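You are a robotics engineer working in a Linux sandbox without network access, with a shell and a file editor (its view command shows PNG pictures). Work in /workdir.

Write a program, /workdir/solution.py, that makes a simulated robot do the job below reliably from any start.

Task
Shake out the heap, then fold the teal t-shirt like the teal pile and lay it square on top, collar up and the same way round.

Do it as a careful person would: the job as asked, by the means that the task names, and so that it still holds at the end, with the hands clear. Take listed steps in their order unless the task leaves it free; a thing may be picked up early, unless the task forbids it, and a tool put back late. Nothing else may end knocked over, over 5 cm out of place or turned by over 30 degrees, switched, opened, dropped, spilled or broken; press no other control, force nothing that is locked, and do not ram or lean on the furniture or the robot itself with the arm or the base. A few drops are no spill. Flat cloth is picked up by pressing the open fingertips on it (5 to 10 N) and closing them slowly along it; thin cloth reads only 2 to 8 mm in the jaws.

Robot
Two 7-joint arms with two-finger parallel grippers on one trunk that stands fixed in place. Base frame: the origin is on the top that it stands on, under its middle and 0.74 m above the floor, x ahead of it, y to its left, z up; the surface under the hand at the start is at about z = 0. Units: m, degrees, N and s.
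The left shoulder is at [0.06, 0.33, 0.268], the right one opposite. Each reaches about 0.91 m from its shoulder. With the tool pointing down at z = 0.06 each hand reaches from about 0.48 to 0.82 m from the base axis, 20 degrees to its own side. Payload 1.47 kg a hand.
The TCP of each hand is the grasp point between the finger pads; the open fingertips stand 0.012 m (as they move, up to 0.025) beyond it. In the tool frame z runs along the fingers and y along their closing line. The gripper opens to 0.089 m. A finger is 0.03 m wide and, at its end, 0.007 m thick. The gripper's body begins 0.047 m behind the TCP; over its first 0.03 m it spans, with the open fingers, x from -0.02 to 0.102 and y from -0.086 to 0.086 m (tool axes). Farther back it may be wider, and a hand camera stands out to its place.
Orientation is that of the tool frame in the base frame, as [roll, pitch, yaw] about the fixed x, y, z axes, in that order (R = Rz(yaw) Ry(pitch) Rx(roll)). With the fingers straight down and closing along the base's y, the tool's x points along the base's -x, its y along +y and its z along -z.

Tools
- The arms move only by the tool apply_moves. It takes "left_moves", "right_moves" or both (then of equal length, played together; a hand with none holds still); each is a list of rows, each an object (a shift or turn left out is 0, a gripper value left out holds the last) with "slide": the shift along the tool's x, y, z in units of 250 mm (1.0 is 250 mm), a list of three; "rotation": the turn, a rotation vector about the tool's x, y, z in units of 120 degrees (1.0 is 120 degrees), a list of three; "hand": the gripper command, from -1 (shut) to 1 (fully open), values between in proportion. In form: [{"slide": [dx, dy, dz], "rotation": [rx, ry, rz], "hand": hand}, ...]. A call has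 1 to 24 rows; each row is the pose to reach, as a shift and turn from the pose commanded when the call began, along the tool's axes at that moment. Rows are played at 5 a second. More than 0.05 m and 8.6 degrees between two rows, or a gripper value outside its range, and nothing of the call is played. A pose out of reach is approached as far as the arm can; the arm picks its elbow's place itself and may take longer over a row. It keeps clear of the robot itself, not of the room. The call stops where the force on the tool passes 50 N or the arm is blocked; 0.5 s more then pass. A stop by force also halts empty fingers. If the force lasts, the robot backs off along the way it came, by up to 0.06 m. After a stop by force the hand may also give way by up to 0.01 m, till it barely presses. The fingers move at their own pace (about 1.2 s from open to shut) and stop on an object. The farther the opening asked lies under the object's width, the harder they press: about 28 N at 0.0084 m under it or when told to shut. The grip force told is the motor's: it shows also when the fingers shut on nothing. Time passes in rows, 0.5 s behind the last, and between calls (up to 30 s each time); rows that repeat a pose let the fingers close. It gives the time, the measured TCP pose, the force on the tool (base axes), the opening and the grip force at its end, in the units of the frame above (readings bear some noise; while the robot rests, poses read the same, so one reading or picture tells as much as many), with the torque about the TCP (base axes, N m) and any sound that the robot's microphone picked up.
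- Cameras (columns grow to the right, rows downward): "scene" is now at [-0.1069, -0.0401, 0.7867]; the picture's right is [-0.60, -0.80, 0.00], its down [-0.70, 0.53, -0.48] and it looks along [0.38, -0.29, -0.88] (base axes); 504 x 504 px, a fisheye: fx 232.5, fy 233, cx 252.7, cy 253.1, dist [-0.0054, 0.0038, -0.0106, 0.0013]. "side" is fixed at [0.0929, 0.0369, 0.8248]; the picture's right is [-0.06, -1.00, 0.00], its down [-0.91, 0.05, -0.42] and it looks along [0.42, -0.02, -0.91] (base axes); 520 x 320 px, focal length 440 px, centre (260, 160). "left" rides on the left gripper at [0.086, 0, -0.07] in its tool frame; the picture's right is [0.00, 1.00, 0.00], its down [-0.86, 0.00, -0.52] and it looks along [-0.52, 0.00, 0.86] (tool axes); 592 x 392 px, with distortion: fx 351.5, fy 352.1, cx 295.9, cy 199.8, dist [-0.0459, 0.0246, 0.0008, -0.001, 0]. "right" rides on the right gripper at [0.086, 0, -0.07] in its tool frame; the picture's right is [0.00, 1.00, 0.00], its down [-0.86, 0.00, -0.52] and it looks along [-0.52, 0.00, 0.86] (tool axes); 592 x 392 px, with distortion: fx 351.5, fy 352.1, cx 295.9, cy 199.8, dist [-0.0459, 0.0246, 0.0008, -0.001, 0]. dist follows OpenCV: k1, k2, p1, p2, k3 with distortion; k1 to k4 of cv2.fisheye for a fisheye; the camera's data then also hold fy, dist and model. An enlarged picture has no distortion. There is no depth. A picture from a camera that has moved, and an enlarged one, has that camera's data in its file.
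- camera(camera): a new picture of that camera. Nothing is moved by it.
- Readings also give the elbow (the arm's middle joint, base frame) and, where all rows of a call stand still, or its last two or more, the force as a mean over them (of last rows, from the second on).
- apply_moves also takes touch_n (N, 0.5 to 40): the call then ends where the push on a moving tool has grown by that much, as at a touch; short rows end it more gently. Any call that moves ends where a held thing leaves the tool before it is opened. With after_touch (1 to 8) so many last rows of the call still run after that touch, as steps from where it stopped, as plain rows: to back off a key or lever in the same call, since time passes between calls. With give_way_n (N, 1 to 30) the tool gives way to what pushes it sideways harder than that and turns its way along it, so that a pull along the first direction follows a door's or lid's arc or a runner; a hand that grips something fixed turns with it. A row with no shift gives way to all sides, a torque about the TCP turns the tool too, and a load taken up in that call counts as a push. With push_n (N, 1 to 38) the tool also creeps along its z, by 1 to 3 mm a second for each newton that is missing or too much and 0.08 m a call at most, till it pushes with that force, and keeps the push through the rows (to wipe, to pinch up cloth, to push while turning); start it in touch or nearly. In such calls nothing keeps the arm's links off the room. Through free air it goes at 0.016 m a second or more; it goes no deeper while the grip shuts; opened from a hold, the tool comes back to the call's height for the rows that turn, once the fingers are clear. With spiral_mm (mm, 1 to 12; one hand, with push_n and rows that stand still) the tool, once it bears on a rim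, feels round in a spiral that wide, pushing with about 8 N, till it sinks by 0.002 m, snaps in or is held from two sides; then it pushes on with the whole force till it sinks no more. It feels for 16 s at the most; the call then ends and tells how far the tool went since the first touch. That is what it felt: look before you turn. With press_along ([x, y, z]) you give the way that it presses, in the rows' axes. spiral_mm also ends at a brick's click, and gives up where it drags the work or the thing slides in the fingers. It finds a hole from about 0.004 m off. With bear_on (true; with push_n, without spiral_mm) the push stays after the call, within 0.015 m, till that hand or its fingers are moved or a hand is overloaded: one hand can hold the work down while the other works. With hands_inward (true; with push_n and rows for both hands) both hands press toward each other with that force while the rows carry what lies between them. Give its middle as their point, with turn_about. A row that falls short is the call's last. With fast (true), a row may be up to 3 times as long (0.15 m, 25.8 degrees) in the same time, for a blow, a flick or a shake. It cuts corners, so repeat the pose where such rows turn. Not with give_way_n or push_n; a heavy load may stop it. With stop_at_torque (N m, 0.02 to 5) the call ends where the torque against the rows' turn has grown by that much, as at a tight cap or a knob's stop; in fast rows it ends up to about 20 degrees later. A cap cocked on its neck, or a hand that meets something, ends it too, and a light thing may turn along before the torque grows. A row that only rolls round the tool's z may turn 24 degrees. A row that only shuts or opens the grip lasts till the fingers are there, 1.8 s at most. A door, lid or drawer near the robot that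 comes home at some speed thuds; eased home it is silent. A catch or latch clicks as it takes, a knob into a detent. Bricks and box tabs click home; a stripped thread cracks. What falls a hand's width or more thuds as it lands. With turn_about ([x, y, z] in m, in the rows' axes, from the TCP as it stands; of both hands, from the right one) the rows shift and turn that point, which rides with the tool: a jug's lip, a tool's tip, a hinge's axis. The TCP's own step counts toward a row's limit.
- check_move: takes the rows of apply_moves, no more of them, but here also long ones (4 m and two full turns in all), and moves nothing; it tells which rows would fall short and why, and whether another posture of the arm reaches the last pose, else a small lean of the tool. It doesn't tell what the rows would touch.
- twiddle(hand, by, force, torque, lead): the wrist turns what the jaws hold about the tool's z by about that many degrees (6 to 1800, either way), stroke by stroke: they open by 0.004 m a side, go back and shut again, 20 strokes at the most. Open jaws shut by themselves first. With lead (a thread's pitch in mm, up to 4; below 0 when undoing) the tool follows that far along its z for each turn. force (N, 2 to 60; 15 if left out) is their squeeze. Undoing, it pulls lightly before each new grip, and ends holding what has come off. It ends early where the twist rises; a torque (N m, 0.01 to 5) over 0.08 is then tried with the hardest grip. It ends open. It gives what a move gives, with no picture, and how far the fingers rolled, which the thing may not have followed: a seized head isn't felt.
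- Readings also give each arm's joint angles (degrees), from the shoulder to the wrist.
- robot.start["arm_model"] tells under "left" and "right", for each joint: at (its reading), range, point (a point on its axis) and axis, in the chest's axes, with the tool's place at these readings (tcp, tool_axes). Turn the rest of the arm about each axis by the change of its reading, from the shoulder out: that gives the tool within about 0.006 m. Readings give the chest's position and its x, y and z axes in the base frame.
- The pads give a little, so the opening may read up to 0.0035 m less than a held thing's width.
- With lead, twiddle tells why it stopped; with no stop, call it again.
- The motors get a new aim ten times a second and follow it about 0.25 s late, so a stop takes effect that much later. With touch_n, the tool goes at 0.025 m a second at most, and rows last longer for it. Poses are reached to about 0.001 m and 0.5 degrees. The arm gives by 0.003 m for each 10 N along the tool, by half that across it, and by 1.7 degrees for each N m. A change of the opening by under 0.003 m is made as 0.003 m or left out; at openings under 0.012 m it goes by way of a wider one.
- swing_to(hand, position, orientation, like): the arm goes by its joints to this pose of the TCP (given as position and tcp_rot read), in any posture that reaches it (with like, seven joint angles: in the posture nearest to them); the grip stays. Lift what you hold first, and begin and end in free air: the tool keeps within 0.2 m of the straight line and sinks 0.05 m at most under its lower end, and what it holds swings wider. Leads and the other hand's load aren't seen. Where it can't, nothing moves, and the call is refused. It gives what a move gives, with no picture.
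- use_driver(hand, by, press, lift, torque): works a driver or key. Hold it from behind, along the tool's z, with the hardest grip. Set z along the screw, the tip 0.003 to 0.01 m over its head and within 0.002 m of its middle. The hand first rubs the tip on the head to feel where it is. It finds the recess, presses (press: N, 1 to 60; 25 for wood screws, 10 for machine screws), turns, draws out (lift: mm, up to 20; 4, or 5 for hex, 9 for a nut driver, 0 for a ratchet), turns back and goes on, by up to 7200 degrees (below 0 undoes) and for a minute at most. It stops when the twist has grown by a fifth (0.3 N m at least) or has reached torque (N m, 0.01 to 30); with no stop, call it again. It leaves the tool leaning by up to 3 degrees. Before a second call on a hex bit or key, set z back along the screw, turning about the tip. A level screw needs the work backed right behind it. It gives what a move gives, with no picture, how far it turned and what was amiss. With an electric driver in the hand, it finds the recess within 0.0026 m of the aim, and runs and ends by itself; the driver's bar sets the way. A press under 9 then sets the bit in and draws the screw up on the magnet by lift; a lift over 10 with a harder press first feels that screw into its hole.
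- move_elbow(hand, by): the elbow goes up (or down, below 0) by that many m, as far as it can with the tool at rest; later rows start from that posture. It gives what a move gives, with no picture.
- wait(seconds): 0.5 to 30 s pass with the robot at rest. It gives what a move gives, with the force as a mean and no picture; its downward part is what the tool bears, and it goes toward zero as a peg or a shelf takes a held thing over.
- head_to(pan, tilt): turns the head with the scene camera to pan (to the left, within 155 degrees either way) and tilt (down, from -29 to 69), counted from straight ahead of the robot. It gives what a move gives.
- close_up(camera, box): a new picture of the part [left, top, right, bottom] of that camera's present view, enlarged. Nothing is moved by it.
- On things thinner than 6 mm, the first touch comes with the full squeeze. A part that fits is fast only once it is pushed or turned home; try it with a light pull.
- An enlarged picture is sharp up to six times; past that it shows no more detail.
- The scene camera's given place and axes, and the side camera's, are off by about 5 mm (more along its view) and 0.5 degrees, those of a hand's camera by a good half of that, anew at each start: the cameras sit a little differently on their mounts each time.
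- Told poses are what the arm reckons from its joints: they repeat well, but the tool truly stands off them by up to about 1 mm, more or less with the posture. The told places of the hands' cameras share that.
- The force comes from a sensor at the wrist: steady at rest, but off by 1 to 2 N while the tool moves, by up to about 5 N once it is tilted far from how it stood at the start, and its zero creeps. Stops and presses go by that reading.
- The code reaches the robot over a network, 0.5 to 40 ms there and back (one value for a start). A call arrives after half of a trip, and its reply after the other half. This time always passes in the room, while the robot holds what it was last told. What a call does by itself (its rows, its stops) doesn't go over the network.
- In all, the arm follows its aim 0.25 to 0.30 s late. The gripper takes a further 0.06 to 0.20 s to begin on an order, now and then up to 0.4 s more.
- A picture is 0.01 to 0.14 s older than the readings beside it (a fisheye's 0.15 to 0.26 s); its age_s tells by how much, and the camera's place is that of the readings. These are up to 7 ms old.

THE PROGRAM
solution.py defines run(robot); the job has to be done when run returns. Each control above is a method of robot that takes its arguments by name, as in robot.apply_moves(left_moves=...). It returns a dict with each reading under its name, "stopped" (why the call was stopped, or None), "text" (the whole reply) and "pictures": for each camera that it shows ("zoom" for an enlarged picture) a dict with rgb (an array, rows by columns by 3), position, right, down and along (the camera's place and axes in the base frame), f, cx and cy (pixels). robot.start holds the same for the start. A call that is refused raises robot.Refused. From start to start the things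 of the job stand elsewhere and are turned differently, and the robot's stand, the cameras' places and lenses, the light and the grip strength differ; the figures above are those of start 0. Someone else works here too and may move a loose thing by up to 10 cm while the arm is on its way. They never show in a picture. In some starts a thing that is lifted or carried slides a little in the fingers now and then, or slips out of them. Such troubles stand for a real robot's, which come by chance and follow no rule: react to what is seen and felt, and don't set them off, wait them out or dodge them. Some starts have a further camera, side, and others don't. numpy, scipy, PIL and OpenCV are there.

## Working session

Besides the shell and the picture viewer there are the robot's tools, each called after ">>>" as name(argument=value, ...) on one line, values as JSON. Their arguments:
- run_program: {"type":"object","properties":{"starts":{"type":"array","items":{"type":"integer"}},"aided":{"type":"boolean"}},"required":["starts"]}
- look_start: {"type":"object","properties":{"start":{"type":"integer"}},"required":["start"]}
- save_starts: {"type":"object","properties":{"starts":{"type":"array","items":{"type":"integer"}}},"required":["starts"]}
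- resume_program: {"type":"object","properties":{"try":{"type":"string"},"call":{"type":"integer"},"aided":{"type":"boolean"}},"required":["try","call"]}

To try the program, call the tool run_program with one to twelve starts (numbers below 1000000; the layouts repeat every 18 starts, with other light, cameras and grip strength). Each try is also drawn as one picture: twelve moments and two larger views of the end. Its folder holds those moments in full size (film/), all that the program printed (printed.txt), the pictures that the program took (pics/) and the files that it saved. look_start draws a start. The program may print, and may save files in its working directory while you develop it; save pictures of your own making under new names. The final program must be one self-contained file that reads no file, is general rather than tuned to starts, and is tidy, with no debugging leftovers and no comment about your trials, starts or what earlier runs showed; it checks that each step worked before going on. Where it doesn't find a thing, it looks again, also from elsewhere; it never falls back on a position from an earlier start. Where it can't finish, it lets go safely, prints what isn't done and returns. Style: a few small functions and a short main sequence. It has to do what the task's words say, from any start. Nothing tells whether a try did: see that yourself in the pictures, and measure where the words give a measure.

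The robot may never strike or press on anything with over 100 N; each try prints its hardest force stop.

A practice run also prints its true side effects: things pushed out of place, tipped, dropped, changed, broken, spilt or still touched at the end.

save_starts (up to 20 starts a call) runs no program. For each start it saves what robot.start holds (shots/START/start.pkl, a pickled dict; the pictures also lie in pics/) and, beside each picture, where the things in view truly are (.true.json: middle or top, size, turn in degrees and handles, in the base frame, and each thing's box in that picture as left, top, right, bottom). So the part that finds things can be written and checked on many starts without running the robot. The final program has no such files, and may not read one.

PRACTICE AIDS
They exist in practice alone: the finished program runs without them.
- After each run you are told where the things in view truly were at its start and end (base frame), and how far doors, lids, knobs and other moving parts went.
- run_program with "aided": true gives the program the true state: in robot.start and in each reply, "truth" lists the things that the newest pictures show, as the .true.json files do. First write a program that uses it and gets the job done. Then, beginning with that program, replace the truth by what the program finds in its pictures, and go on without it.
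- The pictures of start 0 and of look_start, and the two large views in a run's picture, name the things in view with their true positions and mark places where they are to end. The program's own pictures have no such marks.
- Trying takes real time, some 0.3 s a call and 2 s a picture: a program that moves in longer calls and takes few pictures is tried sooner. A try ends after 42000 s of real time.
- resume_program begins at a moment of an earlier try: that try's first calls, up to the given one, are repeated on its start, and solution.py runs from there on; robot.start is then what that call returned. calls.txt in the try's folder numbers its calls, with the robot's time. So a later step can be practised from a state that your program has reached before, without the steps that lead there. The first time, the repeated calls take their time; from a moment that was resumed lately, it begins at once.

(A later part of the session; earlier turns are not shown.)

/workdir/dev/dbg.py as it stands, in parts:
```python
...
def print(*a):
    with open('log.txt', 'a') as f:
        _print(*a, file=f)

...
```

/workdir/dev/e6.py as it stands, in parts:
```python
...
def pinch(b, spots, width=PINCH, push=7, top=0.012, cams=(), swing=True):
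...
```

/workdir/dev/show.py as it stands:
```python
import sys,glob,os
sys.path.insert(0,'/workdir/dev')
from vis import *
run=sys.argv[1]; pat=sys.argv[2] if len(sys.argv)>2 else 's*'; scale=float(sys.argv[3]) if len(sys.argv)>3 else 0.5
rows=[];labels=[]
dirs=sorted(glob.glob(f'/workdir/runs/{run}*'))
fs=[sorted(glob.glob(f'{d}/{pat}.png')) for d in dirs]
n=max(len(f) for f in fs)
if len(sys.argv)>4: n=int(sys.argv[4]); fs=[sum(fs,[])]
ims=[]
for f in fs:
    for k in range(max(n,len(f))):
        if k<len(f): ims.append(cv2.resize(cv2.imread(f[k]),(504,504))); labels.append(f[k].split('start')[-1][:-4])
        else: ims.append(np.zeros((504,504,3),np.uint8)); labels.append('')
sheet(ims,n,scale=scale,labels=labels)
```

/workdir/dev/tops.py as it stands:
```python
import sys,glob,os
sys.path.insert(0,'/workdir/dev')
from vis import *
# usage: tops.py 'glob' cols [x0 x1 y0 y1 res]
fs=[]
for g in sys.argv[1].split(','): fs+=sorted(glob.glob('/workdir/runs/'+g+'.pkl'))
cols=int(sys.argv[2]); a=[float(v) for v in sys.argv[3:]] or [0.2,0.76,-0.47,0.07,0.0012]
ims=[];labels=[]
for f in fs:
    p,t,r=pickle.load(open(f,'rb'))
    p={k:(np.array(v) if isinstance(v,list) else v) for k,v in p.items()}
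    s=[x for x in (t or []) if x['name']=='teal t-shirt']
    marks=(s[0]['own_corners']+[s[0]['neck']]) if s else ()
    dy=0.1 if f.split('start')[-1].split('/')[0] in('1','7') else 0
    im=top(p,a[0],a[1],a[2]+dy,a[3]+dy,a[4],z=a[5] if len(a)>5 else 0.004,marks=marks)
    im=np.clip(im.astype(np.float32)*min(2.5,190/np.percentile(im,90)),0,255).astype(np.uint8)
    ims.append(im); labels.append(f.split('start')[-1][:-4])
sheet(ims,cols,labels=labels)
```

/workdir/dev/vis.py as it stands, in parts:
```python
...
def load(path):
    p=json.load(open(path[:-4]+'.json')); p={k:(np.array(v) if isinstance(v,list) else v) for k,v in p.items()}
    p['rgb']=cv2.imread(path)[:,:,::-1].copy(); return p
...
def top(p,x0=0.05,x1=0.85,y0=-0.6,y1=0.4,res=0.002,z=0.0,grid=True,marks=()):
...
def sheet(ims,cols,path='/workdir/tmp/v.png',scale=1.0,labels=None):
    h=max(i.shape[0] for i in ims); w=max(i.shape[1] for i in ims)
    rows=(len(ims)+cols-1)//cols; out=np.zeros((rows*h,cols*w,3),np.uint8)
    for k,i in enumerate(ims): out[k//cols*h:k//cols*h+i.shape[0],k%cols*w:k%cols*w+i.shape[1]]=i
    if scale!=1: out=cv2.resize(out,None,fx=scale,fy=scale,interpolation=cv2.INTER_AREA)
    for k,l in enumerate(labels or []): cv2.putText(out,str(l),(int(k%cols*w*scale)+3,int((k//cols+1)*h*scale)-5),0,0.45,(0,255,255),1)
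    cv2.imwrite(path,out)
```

>>> run_program(starts=[3,12,11,16,0,1], aided=true)

```text
start 3: the program ran to its end; ended at 124 s after 80 calls; force stops 0; side effects: none; picture: runs/012_start3/film.png
truly, at the start (base frame, m): teal t-shirt middle [0.459, -0.073, 0.032], its own corners (two of the hem, then the upper outer ends) [[0.455, 0.006, 0.001], [0.464, -0.066, 0.001], [0.361, -0.123, 0.001], [0.536, -0.018, 0.001]], the middle of its top edge [0.437, -0.157, 0.005], 20% lying open; folded teal t-shirt middle [0.306, 0.182, 0.031], turned -103.0 degrees; folded teal t-shirt middle [0.304, 0.184, 0.01], turned -105.0 degrees; laundry tray middle [0.61, 0.212, 0.03], turned -91.0 degrees; storm peg middle [0.42, 0.37, 0.008], turned -100.0 degrees; storm peg middle [0.36, 0.37, 0.008], turned -82.0 degrees; peg tin middle [0.25, 0.37, 0.02], turned -90.0 degrees
truly, at the end (base frame, m): teal t-shirt middle [0.284, 0.189, 0.054], its own corners (two of the hem, then the upper outer ends) [[0.392, 0.278, 0.038], [0.339, 0.101, 0.052], [0.327, 0.166, 0.047], [0.319, 0.214, 0.056]], the middle of its top edge [0.399, 0.164, 0.043], 31% lying open; storm peg middle [0.36, 0.37, 0.008], turned -82.0 degrees; peg tin middle [0.25, 0.37, 0.02], turned -90.0 degrees; storm peg middle [0.42, 0.37, 0.008], turned -100.0 degrees; folded orange shorts middle [0.329, -0.624, 0.024], turned -89.0 degrees; folded orange shorts middle [0.309, -0.627, 0.008], turned -91.0 degrees

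start 12: the program ran to its end; ended at 127 s after 80 calls; force stops 0; side effects: none; picture: runs/012_start12/film.png
truly, at the start (base frame, m): teal t-shirt middle [0.459, -0.073, 0.032], its own corners (two of the hem, then the upper outer ends) [[0.455, 0.006, 0.001], [0.464, -0.066, 0.001], [0.361, -0.123, 0.001], [0.536, -0.018, 0.001]], the middle of its top edge [0.437, -0.157, 0.005], 20% lying open; folded teal t-shirt middle [0.31, 0.172, 0.031], turned -89.0 degrees; folded teal t-shirt middle [0.309, 0.175, 0.01], turned -92.0 degrees; laundry tray middle [0.608, 0.236, 0.03], turned -94.0 degrees; storm peg middle [0.42, 0.37, 0.008], turned -100.0 degrees; storm peg middle [0.36, 0.37, 0.008], turned -82.0 degrees; peg tin middle [0.25, 0.37, 0.02], turned -90.0 degrees
truly, at the end (base frame, m): teal t-shirt middle [0.284, 0.177, 0.053], its own corners (two of the hem, then the upper outer ends) [[0.368, 0.291, 0.014], [0.359, 0.117, 0.048], [0.332, 0.154, 0.047], [0.314, 0.204, 0.055]], the middle of its top edge [0.402, 0.18, 0.043], 32% lying open; storm peg middle [0.36, 0.37, 0.008], turned -82.0 degrees; peg tin middle [0.25, 0.37, 0.02], turned -90.0 degrees; storm peg middle [0.42, 0.37, 0.008], turned -100.0 degrees; folded orange shorts middle [0.329, -0.624, 0.024], turned -89.0 degrees; folded orange shorts middle [0.309, -0.627, 0.008], turned -91.0 degrees

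start 11: the program ran to its end; ended at 120 s after 80 calls; force stops 0; side effects: none; picture: runs/012_start11/film.png
truly, at the start (base frame, m): teal t-shirt middle [0.459, -0.073, 0.032], its own corners (two of the hem, then the upper outer ends) [[0.455, 0.006, 0.001], [0.464, -0.066, 0.001], [0.361, -0.123, 0.001], [0.536, -0.018, 0.001]], the middle of its top edge [0.437, -0.157, 0.005], 20% lying open; folded teal t-shirt middle [0.324, 0.196, 0.031], turned -103.0 degrees; folded teal t-shirt middle [0.323, 0.197, 0.01], turned -106.0 degrees; laundry tray middle [0.607, 0.254, 0.03], turned -89.0 degrees; storm peg middle [0.42, 0.37, 0.008], turned -100.0 degrees; storm peg middle [0.36, 0.37, 0.008], turned -82.0 degrees; peg tin middle [0.25, 0.37, 0.02], turned -90.0 degrees
truly, at the end (base frame, m): teal t-shirt middle [0.303, 0.208, 0.053], its own corners (two of the hem, then the upper outer ends) [[0.407, 0.319, 0.002], [0.361, 0.131, 0.055], [0.331, 0.135, 0.056], [0.34, 0.249, 0.053]], the middle of its top edge [0.417, 0.178, 0.043], 31% lying open; storm peg middle [0.36, 0.37, 0.008], turned -82.0 degrees; peg tin middle [0.25, 0.37, 0.02], turned -90.0 degrees; storm peg middle [0.42, 0.37, 0.008], turned -100.0 degrees; folded orange shorts middle [0.329, -0.624, 0.024], turned -89.0 degrees; folded orange shorts middle [0.309, -0.627, 0.008], turned -91.0 degrees

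start 16: the program ran to its end; ended at 114 s after 80 calls; force stops 0; side effects: none; picture: runs/012_start16/film.png
truly, at the start (base frame, m): teal t-shirt middle [0.459, -0.073, 0.032], its own corners (two of the hem, then the upper outer ends) [[0.455, 0.006, 0.001], [0.464, -0.066, 0.001], [0.361, -0.123, 0.001], [0.536, -0.018, 0.001]], the middle of its top edge [0.437, -0.157, 0.005], 20% lying open; folded teal t-shirt middle [0.295, 0.157, 0.031], turned -89.0 degrees; folded teal t-shirt middle [0.294, 0.16, 0.01], turned -92.0 degrees; laundry tray middle [0.595, 0.228, 0.03], turned -93.0 degrees; storm peg middle [0.36, 0.37, 0.008], turned -82.0 degrees; storm peg middle [0.42, 0.37, 0.008], turned -100.0 degrees
truly, at the end (base frame, m): teal t-shirt middle [0.305, 0.221, 0.053], its own corners (two of the hem, then the upper outer ends) [[0.345, 0.278, 0.014], [0.35, 0.122, 0.052], [0.455, 0.185, 0.014], [0.317, 0.204, 0.055]], the middle of its top edge [0.397, 0.214, 0.043], 24% lying open; storm peg middle [0.36, 0.37, 0.008], turned -82.0 degrees; peg tin middle [0.25, 0.37, 0.02], turned -90.0 degrees; storm peg middle [0.42, 0.37, 0.008], turned -100.0 degrees; folded orange shorts middle [0.329, -0.624, 0.024], turned -89.0 degrees; folded orange shorts middle [0.309, -0.627, 0.008], turned -91.0 degrees

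start 0: the program ran to its end; ended at 119 s after 80 calls; force stops 0; side effects: none; picture: runs/012_start0/film.png
truly, at the start (base frame, m): teal t-shirt middle [0.441, -0.067, 0.032], its own corners (two of the hem, then the upper outer ends) [[0.445, -0.146, 0.001], [0.436, -0.074, 0.001], [0.539, -0.018, 0.001], [0.364, -0.122, 0.001]], the middle of its top edge [0.463, 0.017, 0.005], 21% lying open; folded teal t-shirt middle [0.304, 0.184, 0.031], turned -110.0 degrees; folded teal t-shirt middle [0.303, 0.191, 0.01], turned -113.0 degrees; laundry tray middle [0.619, 0.245, 0.03], turned -90.0 degrees; storm peg middle [0.42, 0.37, 0.008], turned -100.0 degrees; storm peg middle [0.36, 0.37, 0.008], turned -82.0 degrees; peg tin middle [0.25, 0.37, 0.02], turned -90.0 degrees
truly, at the end (base frame, m): teal t-shirt middle [0.335, 0.236, 0.045], its own corners (two of the hem, then the upper outer ends) [[0.317, 0.326, 0.001], [0.427, 0.151, 0.028], [0.386, 0.083, 0.007], [0.374, 0.294, 0.001]], the middle of its top edge [0.428, 0.272, 0.034], 31% lying open; storm peg middle [0.36, 0.37, 0.008], turned -82.0 degrees; peg tin middle [0.25, 0.37, 0.02], turned -90.0 degrees; storm peg middle [0.42, 0.37, 0.008], turned -100.0 degrees; folded orange shorts middle [0.329, -0.624, 0.024], turned -89.0 degrees; folded orange shorts middle [0.31, -0.627, 0.008], turned -91.0 degrees

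start 1: the program ran to its end; ended at 129 s after 80 calls; force stops 0; side effects: none; picture: runs/012_start1/film.png
truly, at the start (base frame, m): teal t-shirt middle [0.441, 0.033, 0.032], its own corners (two of the hem, then the upper outer ends) [[0.445, -0.046, 0.001], [0.436, 0.026, 0.001], [0.539, 0.082, 0.001], [0.364, -0.022, 0.001]], the middle of its top edge [0.463, 0.117, 0.005], 21% lying open; folded teal t-shirt middle [0.319, 0.274, 0.031], turned -91.0 degrees; folded teal t-shirt middle [0.318, 0.276, 0.01], turned -93.0 degrees; storm peg middle [0.36, 0.47, 0.008], turned -82.0 degrees; storm peg middle [0.42, 0.47, 0.008], turned -100.0 degrees; peg tin middle [0.25, 0.47, 0.02], turned -90.0 degrees; laundry tray middle [0.597, 0.339, 0.03], turned -88.0 degrees
truly, at the end (base frame, m): teal t-shirt middle [0.296, 0.279, 0.058], its own corners (two of the hem, then the upper outer ends) [[0.325, 0.367, 0.03], [0.344, 0.192, 0.053], [0.337, 0.267, 0.052], [0.349, 0.323, 0.053]], the middle of its top edge [0.419, 0.271, 0.043], 32% lying open; storm peg middle [0.36, 0.47, 0.008], turned -82.0 degrees; peg tin middle [0.25, 0.47, 0.02], turned -90.0 degrees; storm peg middle [0.42, 0.47, 0.008], turned -100.0 degrees; folded orange shorts middle [0.329, -0.524, 0.024], turned -89.0 degrees; folded orange shorts middle [0.31, -0.527, 0.008], turned -91.0 degrees; folded teal t-shirt middle [0.319, 0.274, 0.031], turned -91.0 degrees; orange shorts middle [0.614, -0.499, 0.038], its own corners (two of the hem, then the upper outer ends) [[0.568, -0.489, 0.005], [0.577, -0.619, 0.005], [0.682, -0.617, 0.01], [0.707, -0.469, 0.006]], the middle of its top edge [0.634, -0.575, 0.005], 18% lying open; folded teal t-shirt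 middle [0.318, 0.276, 0.01], turned -93.0 degrees
```

```bash
cd /workdir; python3 dev/show.py 012 's*' 0.45
```

```text
(no output)
```

View /workdir/tmp/v.png

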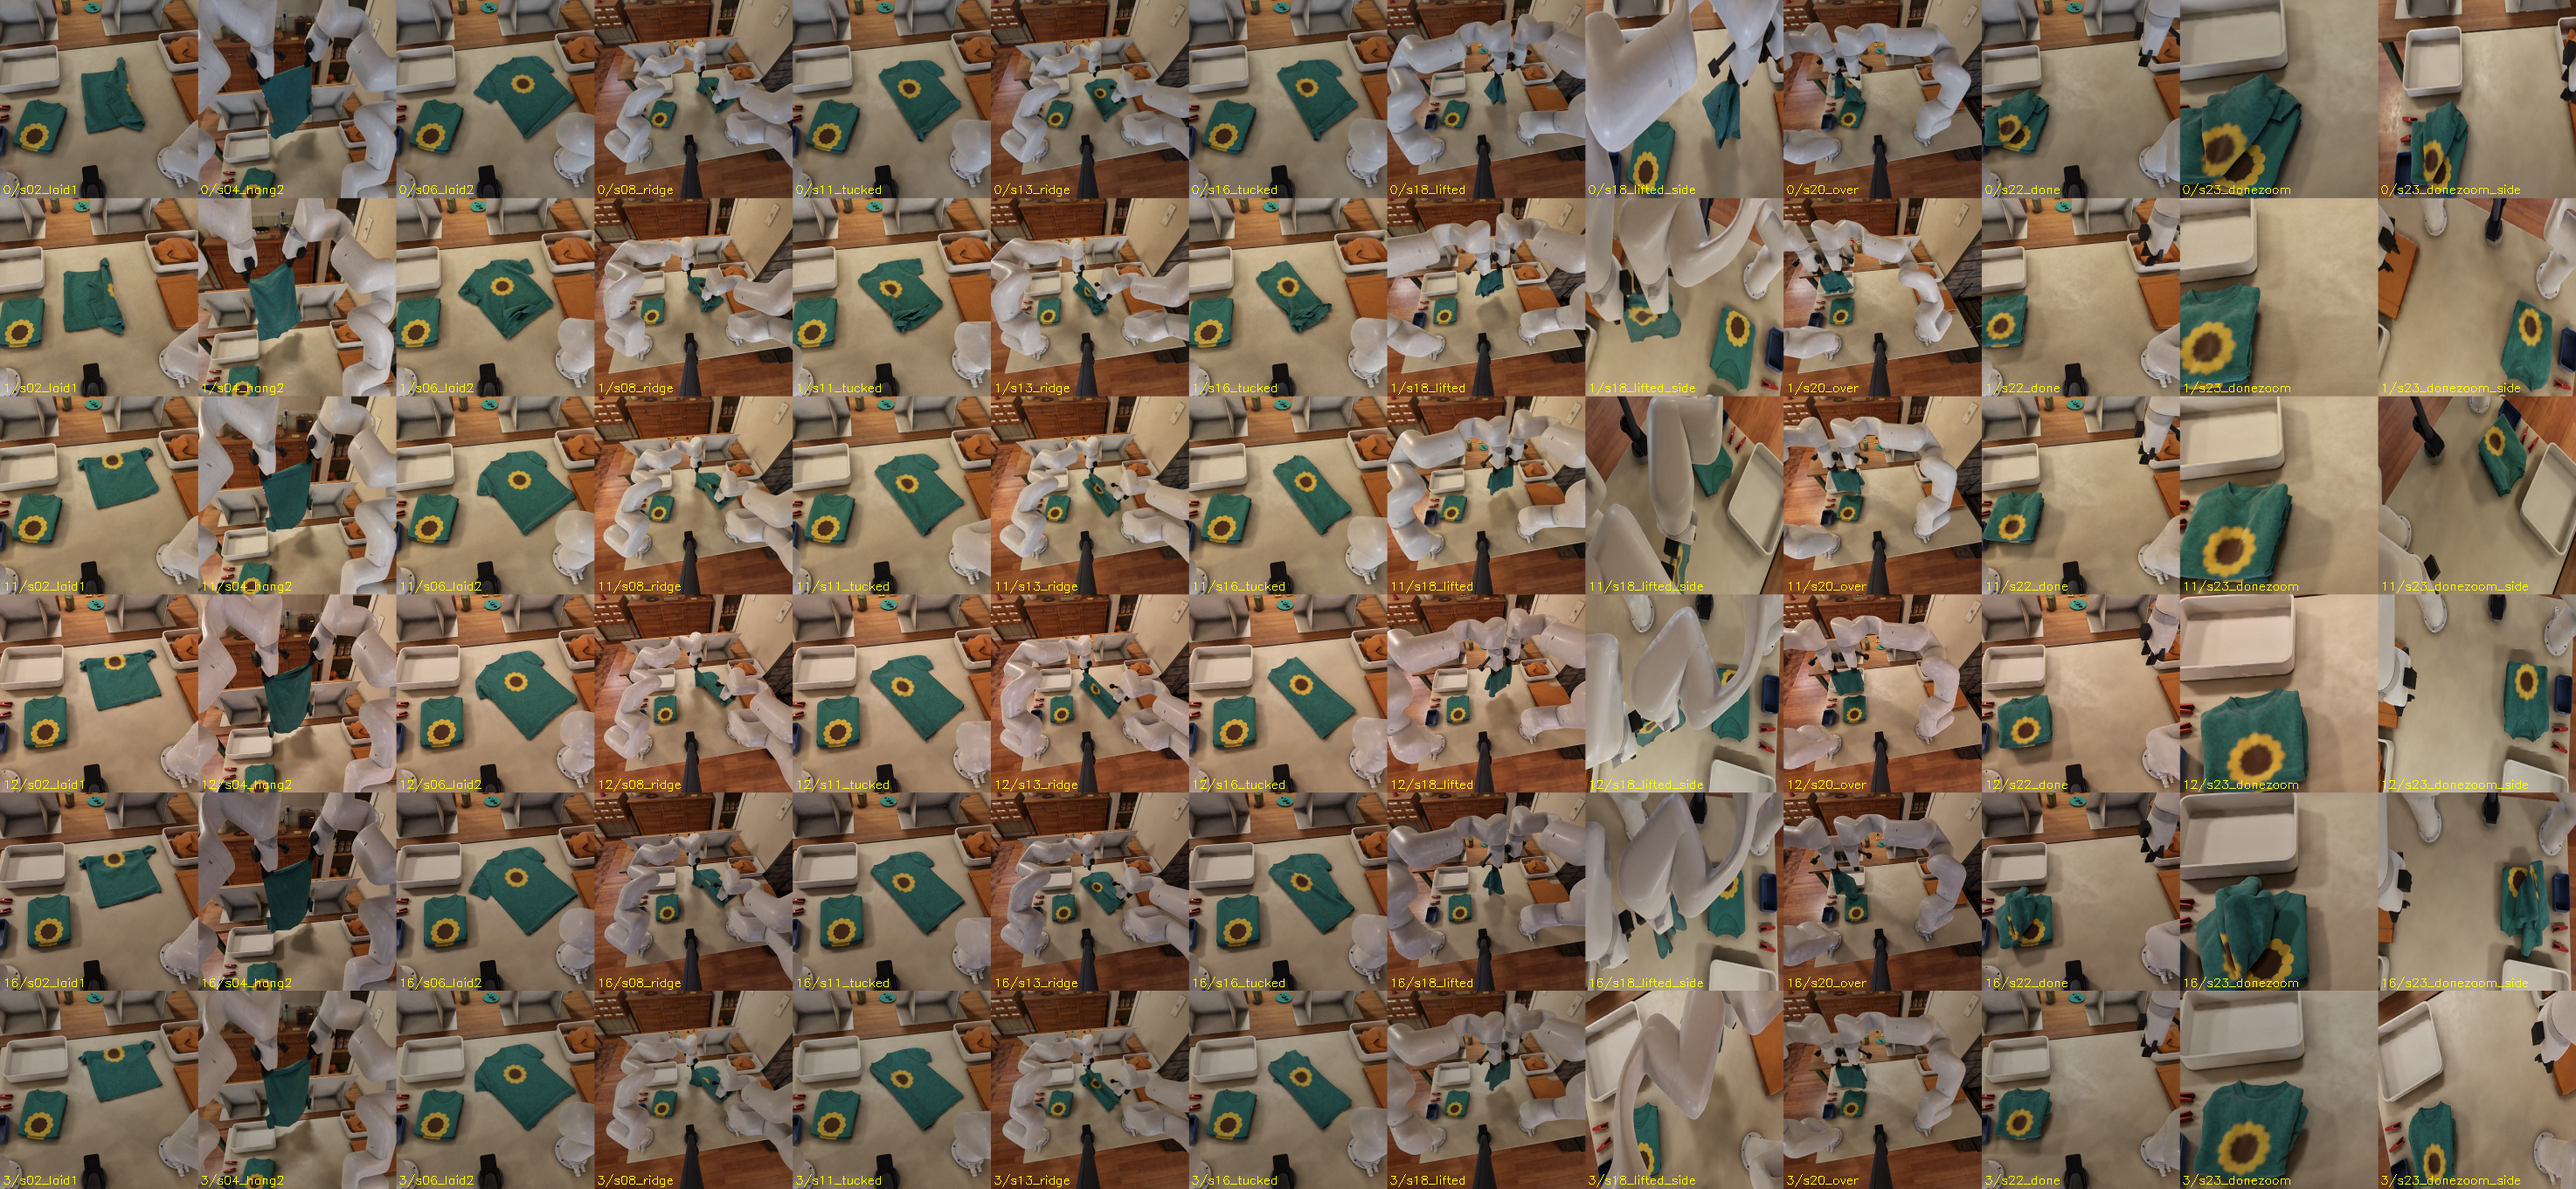

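```bash
cd /workdir
python3 dev/tops.py '012_start3/s06*,012_start3/s1[16]*,012_start12/s06*,012_start12/s1[16]*,012_start11/s06*,012_start11/s1[16]*' 3 0.12 0.72 -0.5 0.12 0.0012
```

```text
(no output)
```

View /workdir/tmp/v.png

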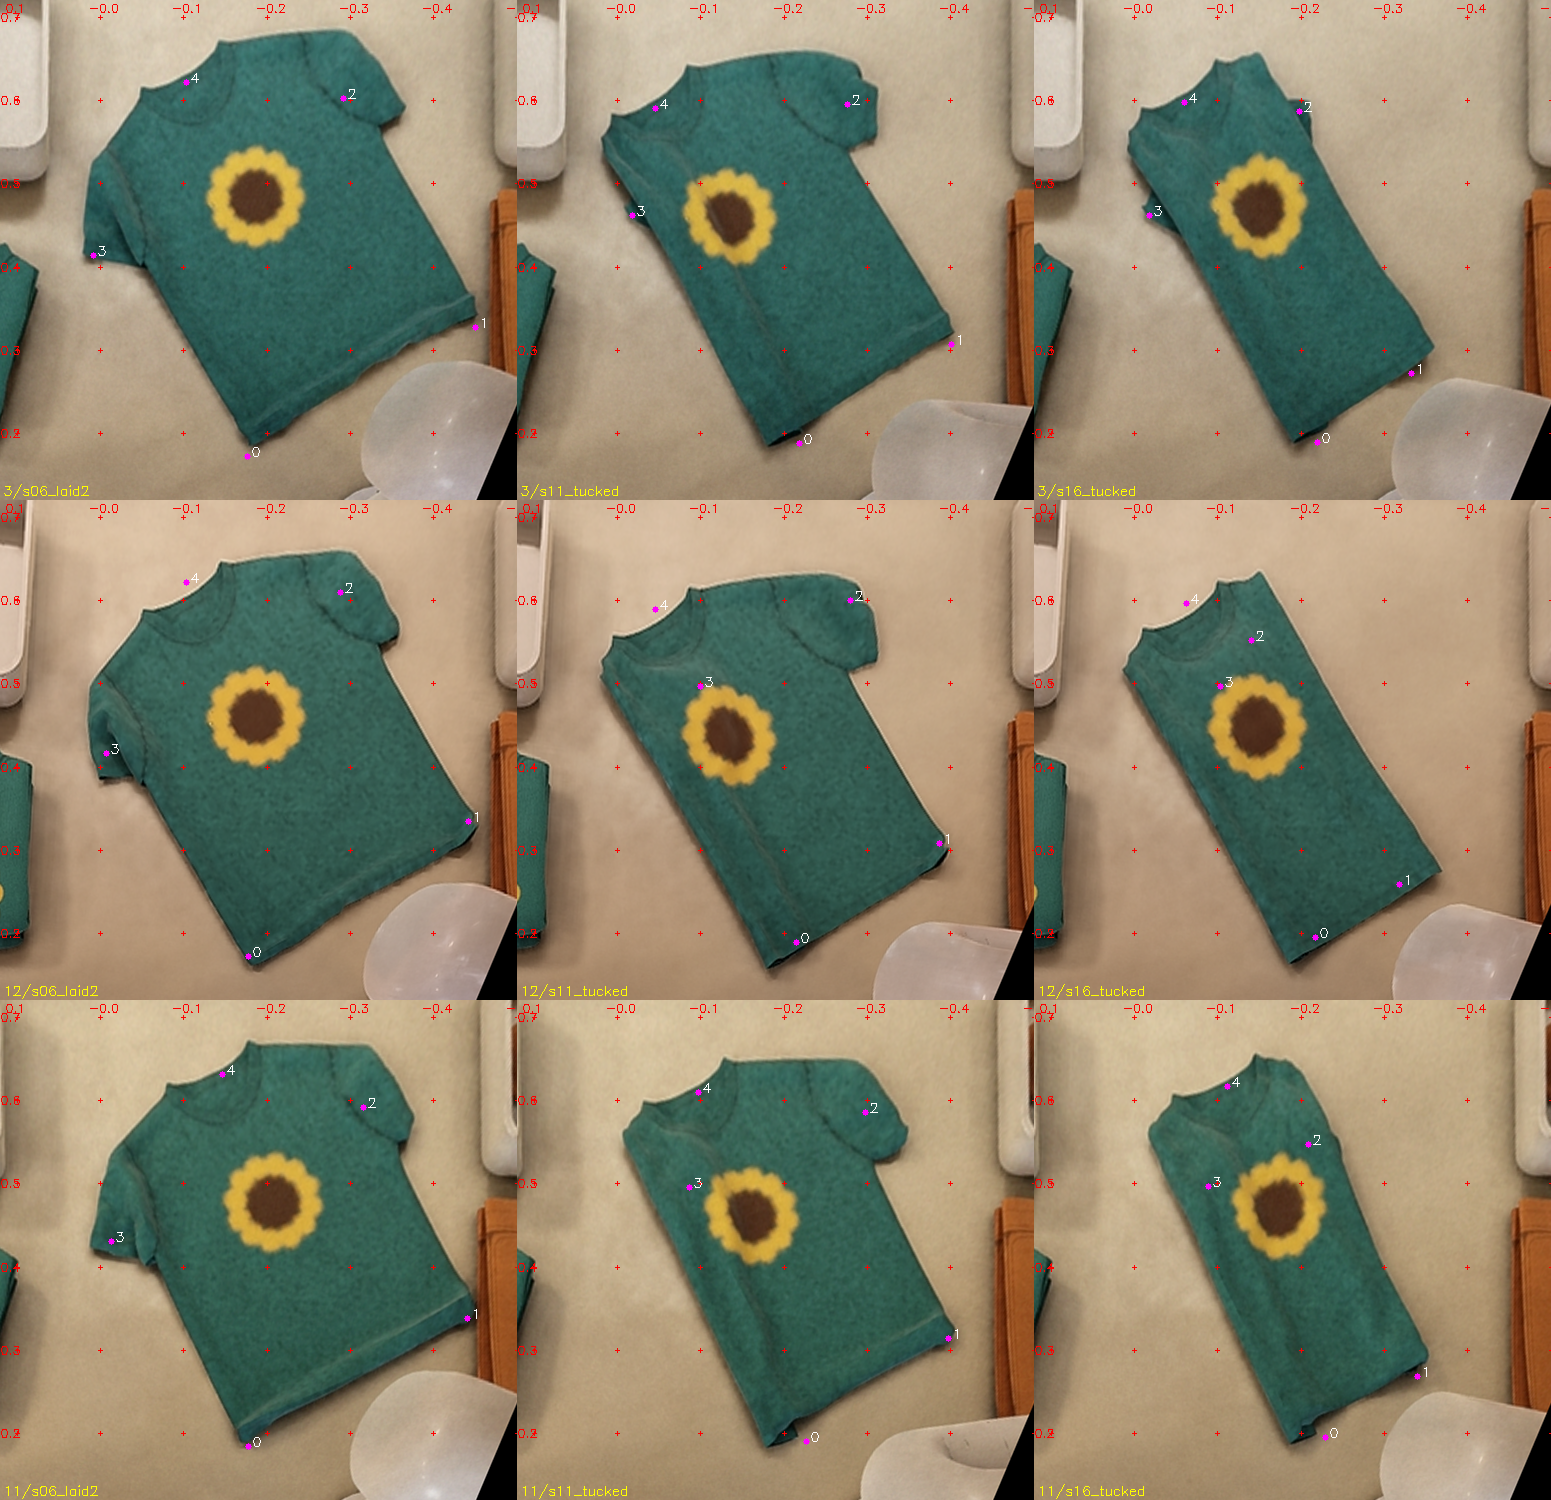

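```bash
cd /workdir && python3 dev/tops.py '012_start16/s06*,012_start16/s1[16]*,012_start0/s06*,012_start0/s1[16]*,012_start1/s06*,012_start1/s1[16]*' 3 0.12 0.72 -0.5 0.12 0.0016; cp tmp/v.png tmp/v2.png; python3 dev/tops.py '012_start3/s23_donezoom,012_start12/s23_donezoom,012_start11/s23_donezoom,012_start1/s23_donezoom,012_start3/s23*side,012_start12/s23*side,012_start11/s23*side,012_start1/s23*side' 4 0.13 0.47 0.02 0.36 0.0008 0.055
```

```text
(no output)
```

View /workdir/tmp/v2.png

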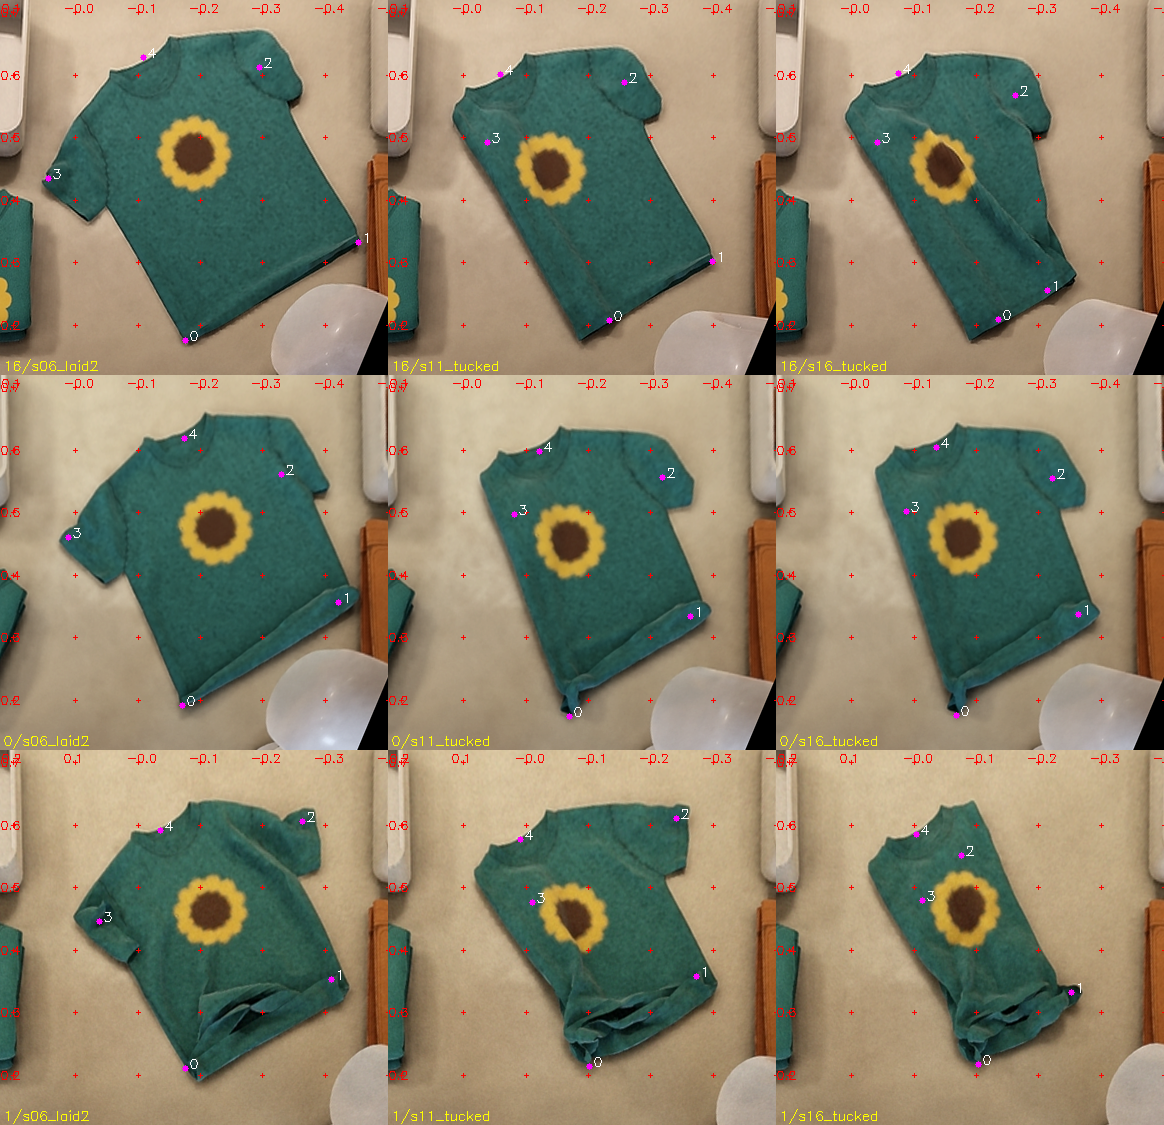

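View /workdir/tmp/v.png

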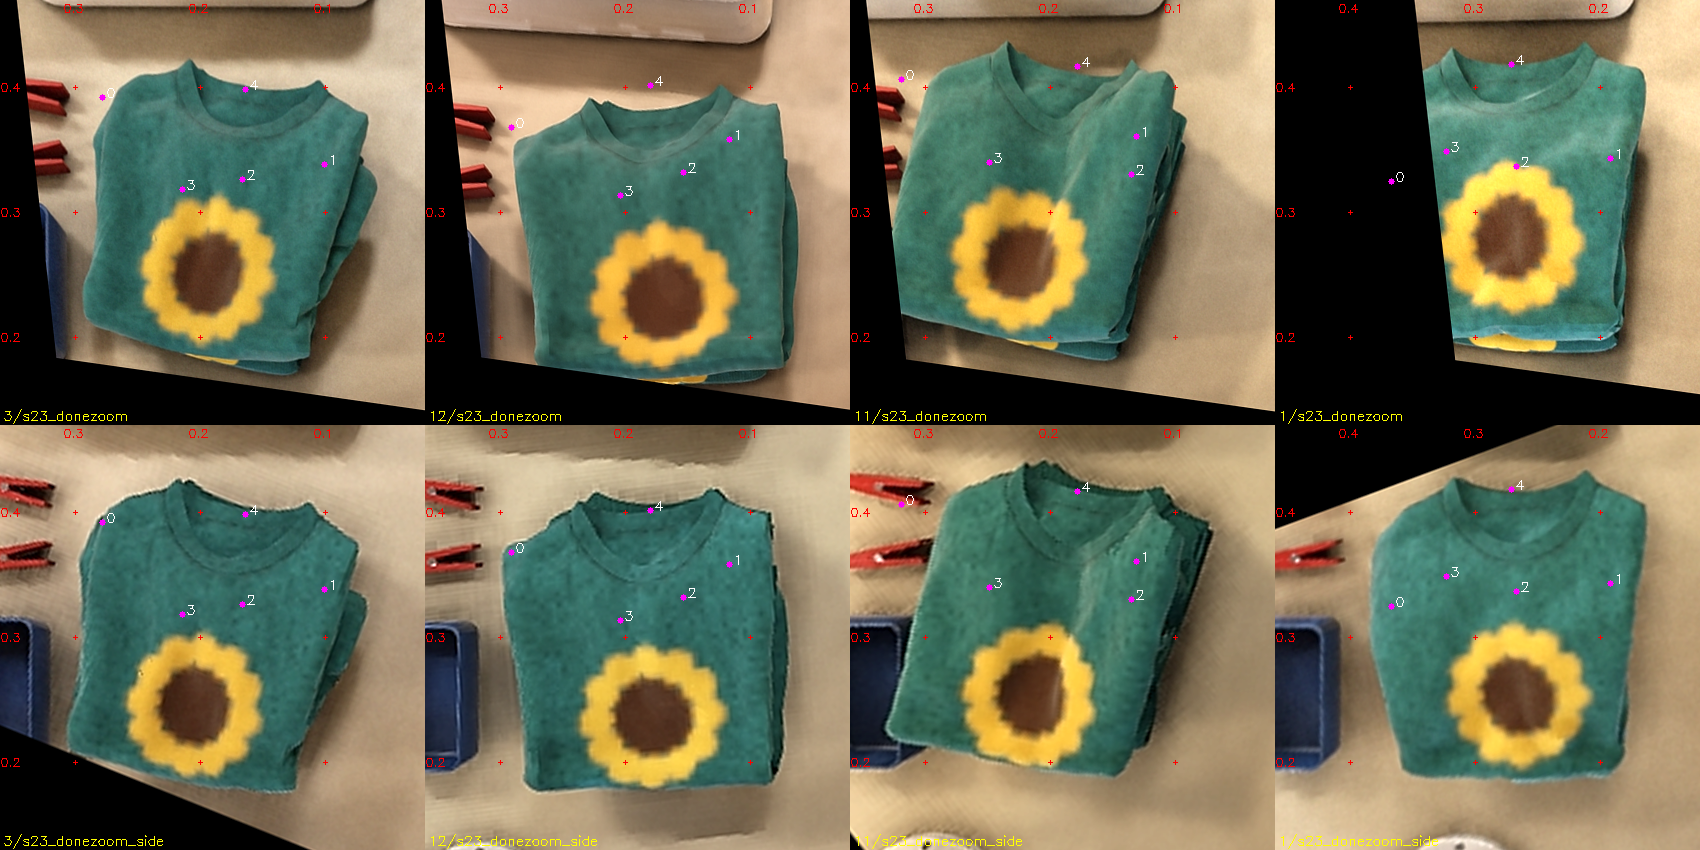

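```bash
cd /workdir && python3 - <<'E'
import sys; sys.path.insert(0,'dev')
from vis import *
fs=sorted(glob.glob('runs/012_start12/h*.png'))
ims=[cv2.imread(f) for f in fs]
print(len(ims))
sheet(ims,6,scale=0.62,labels=[f.split('/')[-1][:-4] for f in fs])
E
for s in 12 16 0; do echo == $s; grep -e pinched -e yaws -e length runs/012_start$s/log.txt | sed 's/ \[[-0-9, ]*\] *|/ |/; s/ \[[-0-9, ]*\]$//; s/real=[0-9]*//'; done;  grep -A1 -e lifted -e over -e 'done ' runs/012_start12/log.txt | grep centre
```

```text
22
== 12
pinched t=12.5  | l [0.538, -0.019, 0.03] w=0.0043 F=[-1.2, 0.7, 8.1] | r [0.363, -0.123, 0.027] w=0.0048 F=[0.1, -1.2, 6.8]
yaws 96.6240326345175 -263.3759673654825 turn 23.37596736548248
pinched t=44.1  | l [0.345, -0.069, 0.027] w=0.0040 F=[0.5, 0.5, 7.0] | r [0.377, -0.346, 0.026] w=0.0024 F=[0.0, -0.4, 7.0]
length 0.4321071716321155 heading 29.36516519523206
pinched t=73.8  | l [0.548, -0.036, 0.027] w=0.0040 F=[-0.2, -0.9, 6.7] | r [0.225, -0.216, 0.029] w=0.0040 F=[1.0, -0.6, 4.6]
pinched t=94.0  | l [0.611, -0.146, 0.028] w=0.0040 F=[-0.8, 0.6, 7.2] | r [0.288, -0.326, 0.027] w=0.0053 F=[1.0, -1.1, 6.8]
pinched t=113.5  | l [0.377, -0.116, 0.029] w=0.0065 F=[0.0, 1.3, 8.2] | r [0.439, -0.224, 0.03] w=0.0076 F=[-0.1, 0.4, 8.2]
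== 16
pinched t=12.2  | l [0.538, -0.019, 0.03] w=0.0041 F=[-0.2, 0.5, 7.0] | r [0.362, -0.121, 0.027] w=0.0049 F=[-1.0, -0.7, 7.0]
yaws 98.15622901878974 -261.84377098121024 turn 21.843770981210255
pinched t=37.7  | l [0.34, -0.073, 0.027] w=0.0035 F=[0.2, 0.3, 7.0] | r [0.38, -0.348, 0.028] w=0.0032 F=[1.1, -0.1, 6.6]
length 0.43817736363248466 heading 28.754969966434366
pinched t=68.5  | l [0.558, -0.041, 0.027] w=0.0041 F=[-0.1, 0.0, 7.0] | r [0.226, -0.22, 0.029] w=0.0029 F=[-0.4, -0.1, 7.7]
pinched t=82.8  | l [0.619, -0.156, 0.027] w=0.0000 F=[-0.7, 1.8, 6.0] | r [0.292, -0.339, 0.028] w=0.0020 F=[-0.4, -0.2, 7.2]
pinched t=102.3  | l [0.382, -0.128, 0.029] w=0.0067 F=[0.1, 0.4, 8.8] | r [0.442, -0.236, 0.027] w=0.0000 F=[-1.8, 0.8, 8.6]
== 0
pinched t=12.4  | l [0.54, -0.019, 0.028] w=0.0048 F=[-0.2, 1.4, 7.1] | r [0.366, -0.12, 0.03] w=0.0044 F=[0.4, 0.7, 6.6]
yaws 175.47117576306746 -184.52882423693254 turn -55.471175763067464
pinched t=37.1  | l [0.253, -0.021, 0.027] w=0.0040 F=[-0.6, -0.6, 7.8] | r [0.524, -0.039, 0.029] w=0.0040 F=[-0.2, 0.5, 6.9]
length 0.3761318255096371 heading 19.352992313272473
pinched t=68.0  | l [0.559, -0.096, 0.027] w=0.0040 F=[0.3, 0.6, 7.3] | r [0.263, -0.198, 0.027] w=0.0036 F=[0.3, 0.1, 6.8]
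pinched t=84.8  | l [0.604, -0.226, 0.028] w=0.0000 F=[-1.0, 1.9, 6.0] | r [0.305, -0.327, 0.029] w=0.0000 F=[0.3, -0.1, 6.4]
pinched t=104.4  | l [0.376, -0.152, 0.028] w=0.0036 F=[-0.3, -0.6, 8.2] | r [0.42, -0.269, 0.026] w=0.0000 F=[-1.6, 0.9, 7.9]
     {'centre': [0.403, -0.167, 0.206], 'top_z': 0.314, 'own_corners': [[0.34, -0.083, 0.103], [0.424, -0.222, 0.112], [0.401, -0.192, 0.146], [0.382, -0.15, 0.165]], 'lies_open': 0.13, 'neck': [0.432, -0.152, 0.093]}
     {'centre': [0.442, 0.178, 0.191], 'top_z': 0.299, 'own_corners': [[0.426, 0.28, 0.088], [0.435, 0.12, 0.096], [0.428, 0.158, 0.13], [0.432, 0.202, 0.15]], 'lies_open': 0.13, 'neck': [0.476, 0.178, 0.078]}
     {'centre': [0.284, 0.177, 0.053], 'top_z': 0.076, 'own_corners': [[0.368, 0.291, 0.014], [0.359, 0.117, 0.048], [0.332, 0.154, 0.047], [0.314, 0.204, 0.055]], 'lies_open': 0.32, 'neck': [0.402, 0.18, 0.043]}
```

View /workdir/tmp/v.png

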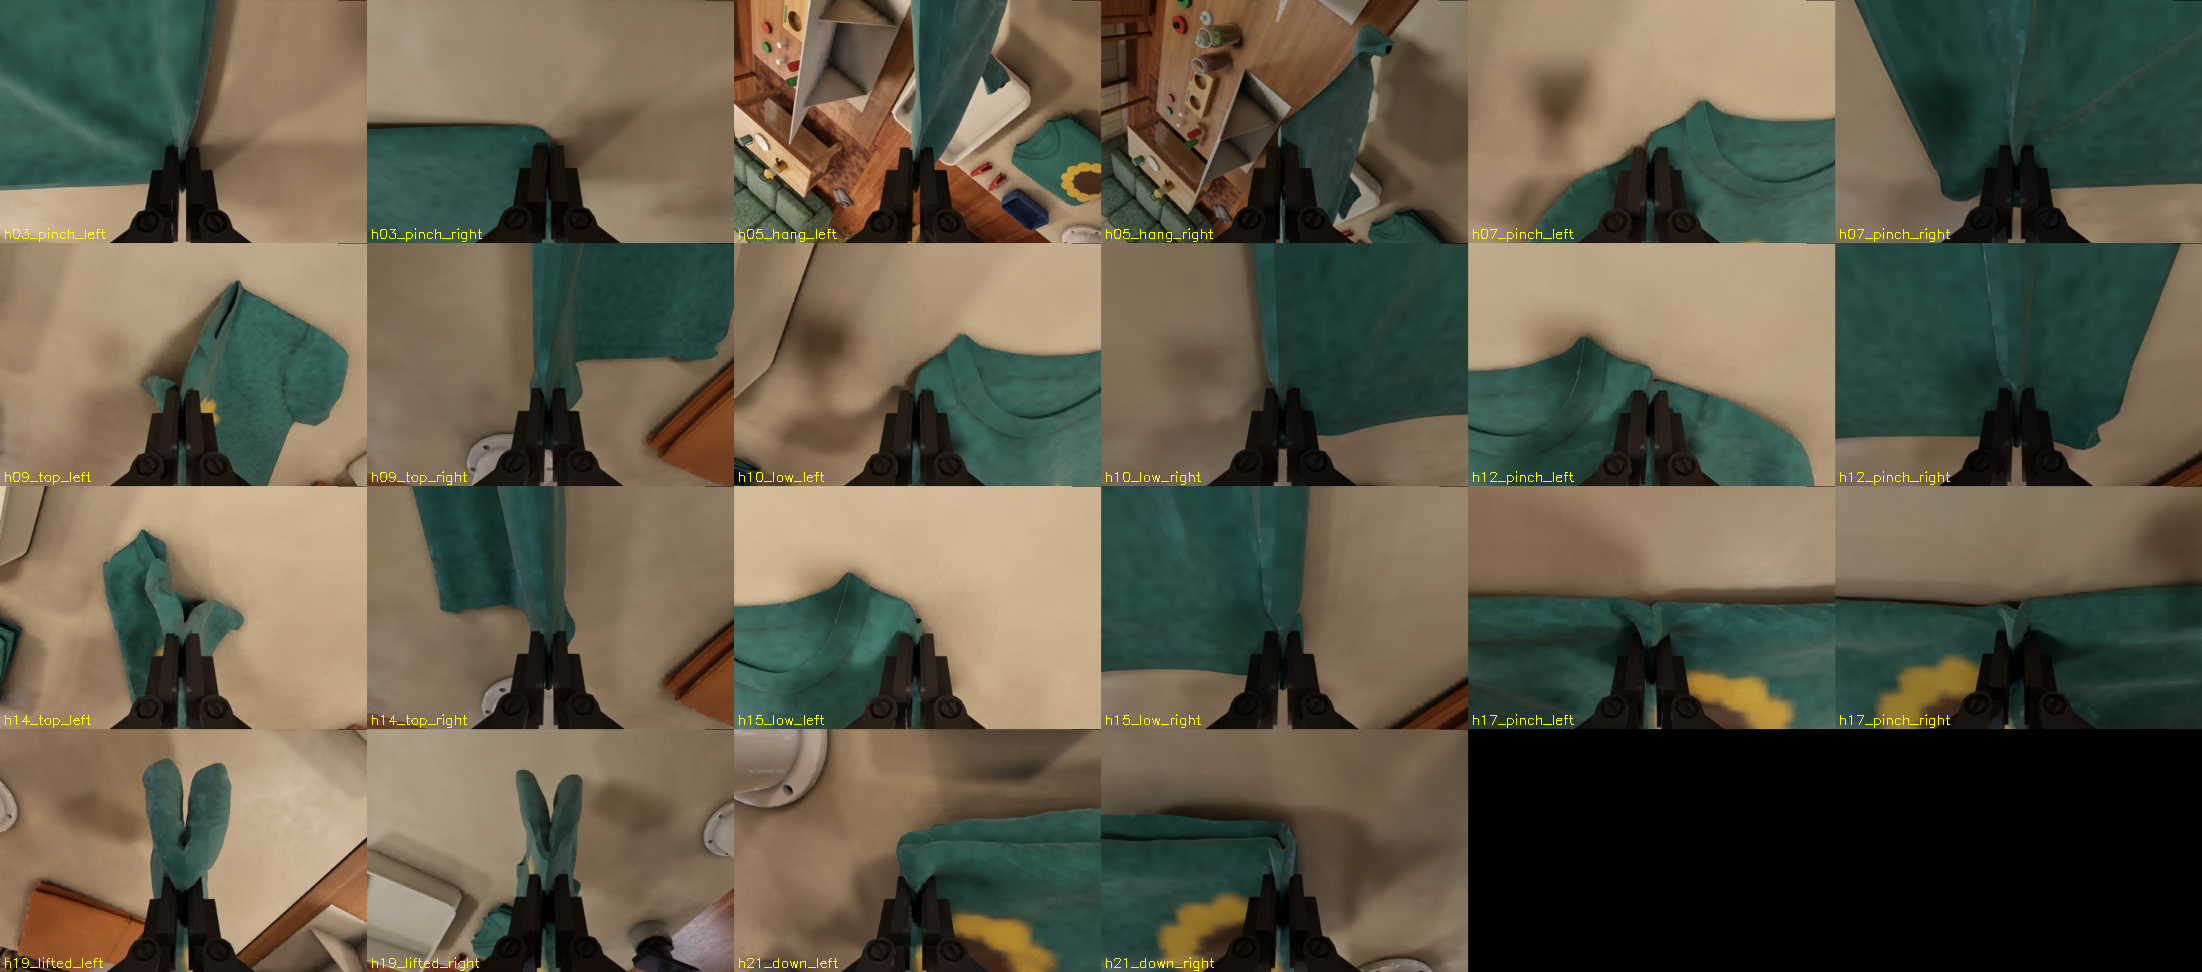

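```bash
cd /workdir
ls runs/012_start12/pics | head -12; cat runs/012_start12/pics/$(ls runs/012_start12/pics | grep left.json | head -1) | head -c 700; echo; ls shots/3 shots/3/pics
python3 - <<'E'
import sys; sys.path.insert(0,'dev')
from vis import *
ims=[];lab=[]
for i in range(18):
    for c in ('left','right'):
        p=load(f'shots/{i}/pics/000_{c}.png'); t=json.load(open(f'shots/{i}/pics/000_{c}.true.json'))['things']
        s=[x for x in t if x['name']=='teal t-shirt']
        if s and s[0]['box'][0]>2 and s[0]['box'][2]<590 and s[0]['box'][1]>2:
            cx,cy=s[0]['centre'][:2]
            ims.append(top(p,cx-0.15,cx+0.15,cy-0.15,cy+0.15,0.001,marks=s[0]['own_corners'])); lab.append(f'{i}{c}')
print(lab)
sheet(ims[:15],5,labels=lab[:15])
E
```

```text
000_left.json
000_left.png
000_right.json
000_right.png
000_scene.json
000_scene.png
000_side.json
000_side.png
015_zoom.json
015_zoom.png
023_left.json
023_left.png
{"position": [0.3508, 0.1541, 0.3527], "right": [0.0009, 1.0, -0.0007], "down": [0.8563, -0.0004, 0.5163], "along": [0.5163, -0.001, -0.8563], "f": 351.5, "cx": 295.9, "cy": 199.8, "fy": 352.1, "dist": [-0.0459, 0.0246, 0.0008, -0.001, 0], "model": "radial", "age_s": 0.026}
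shots/3:
pics
start.pkl

shots/3/pics:
000_left.json
000_left.png
000_left.true.json
000_right.json
000_right.png
000_right.true.json
000_scene.json
000_scene.png
000_scene.true.json
000_side.json
000_side.png
000_side.true.json
['0right', '1left', '2left', '2right', '3right', '4left', '4right', '5left', '5right', '6right', '7left', '8left', '8right', '9left', '9right', '11right', '12right', '13left', '13right', '14left', '14right', '15left', '15right', '16left', '16right', '17left', '17right']
```

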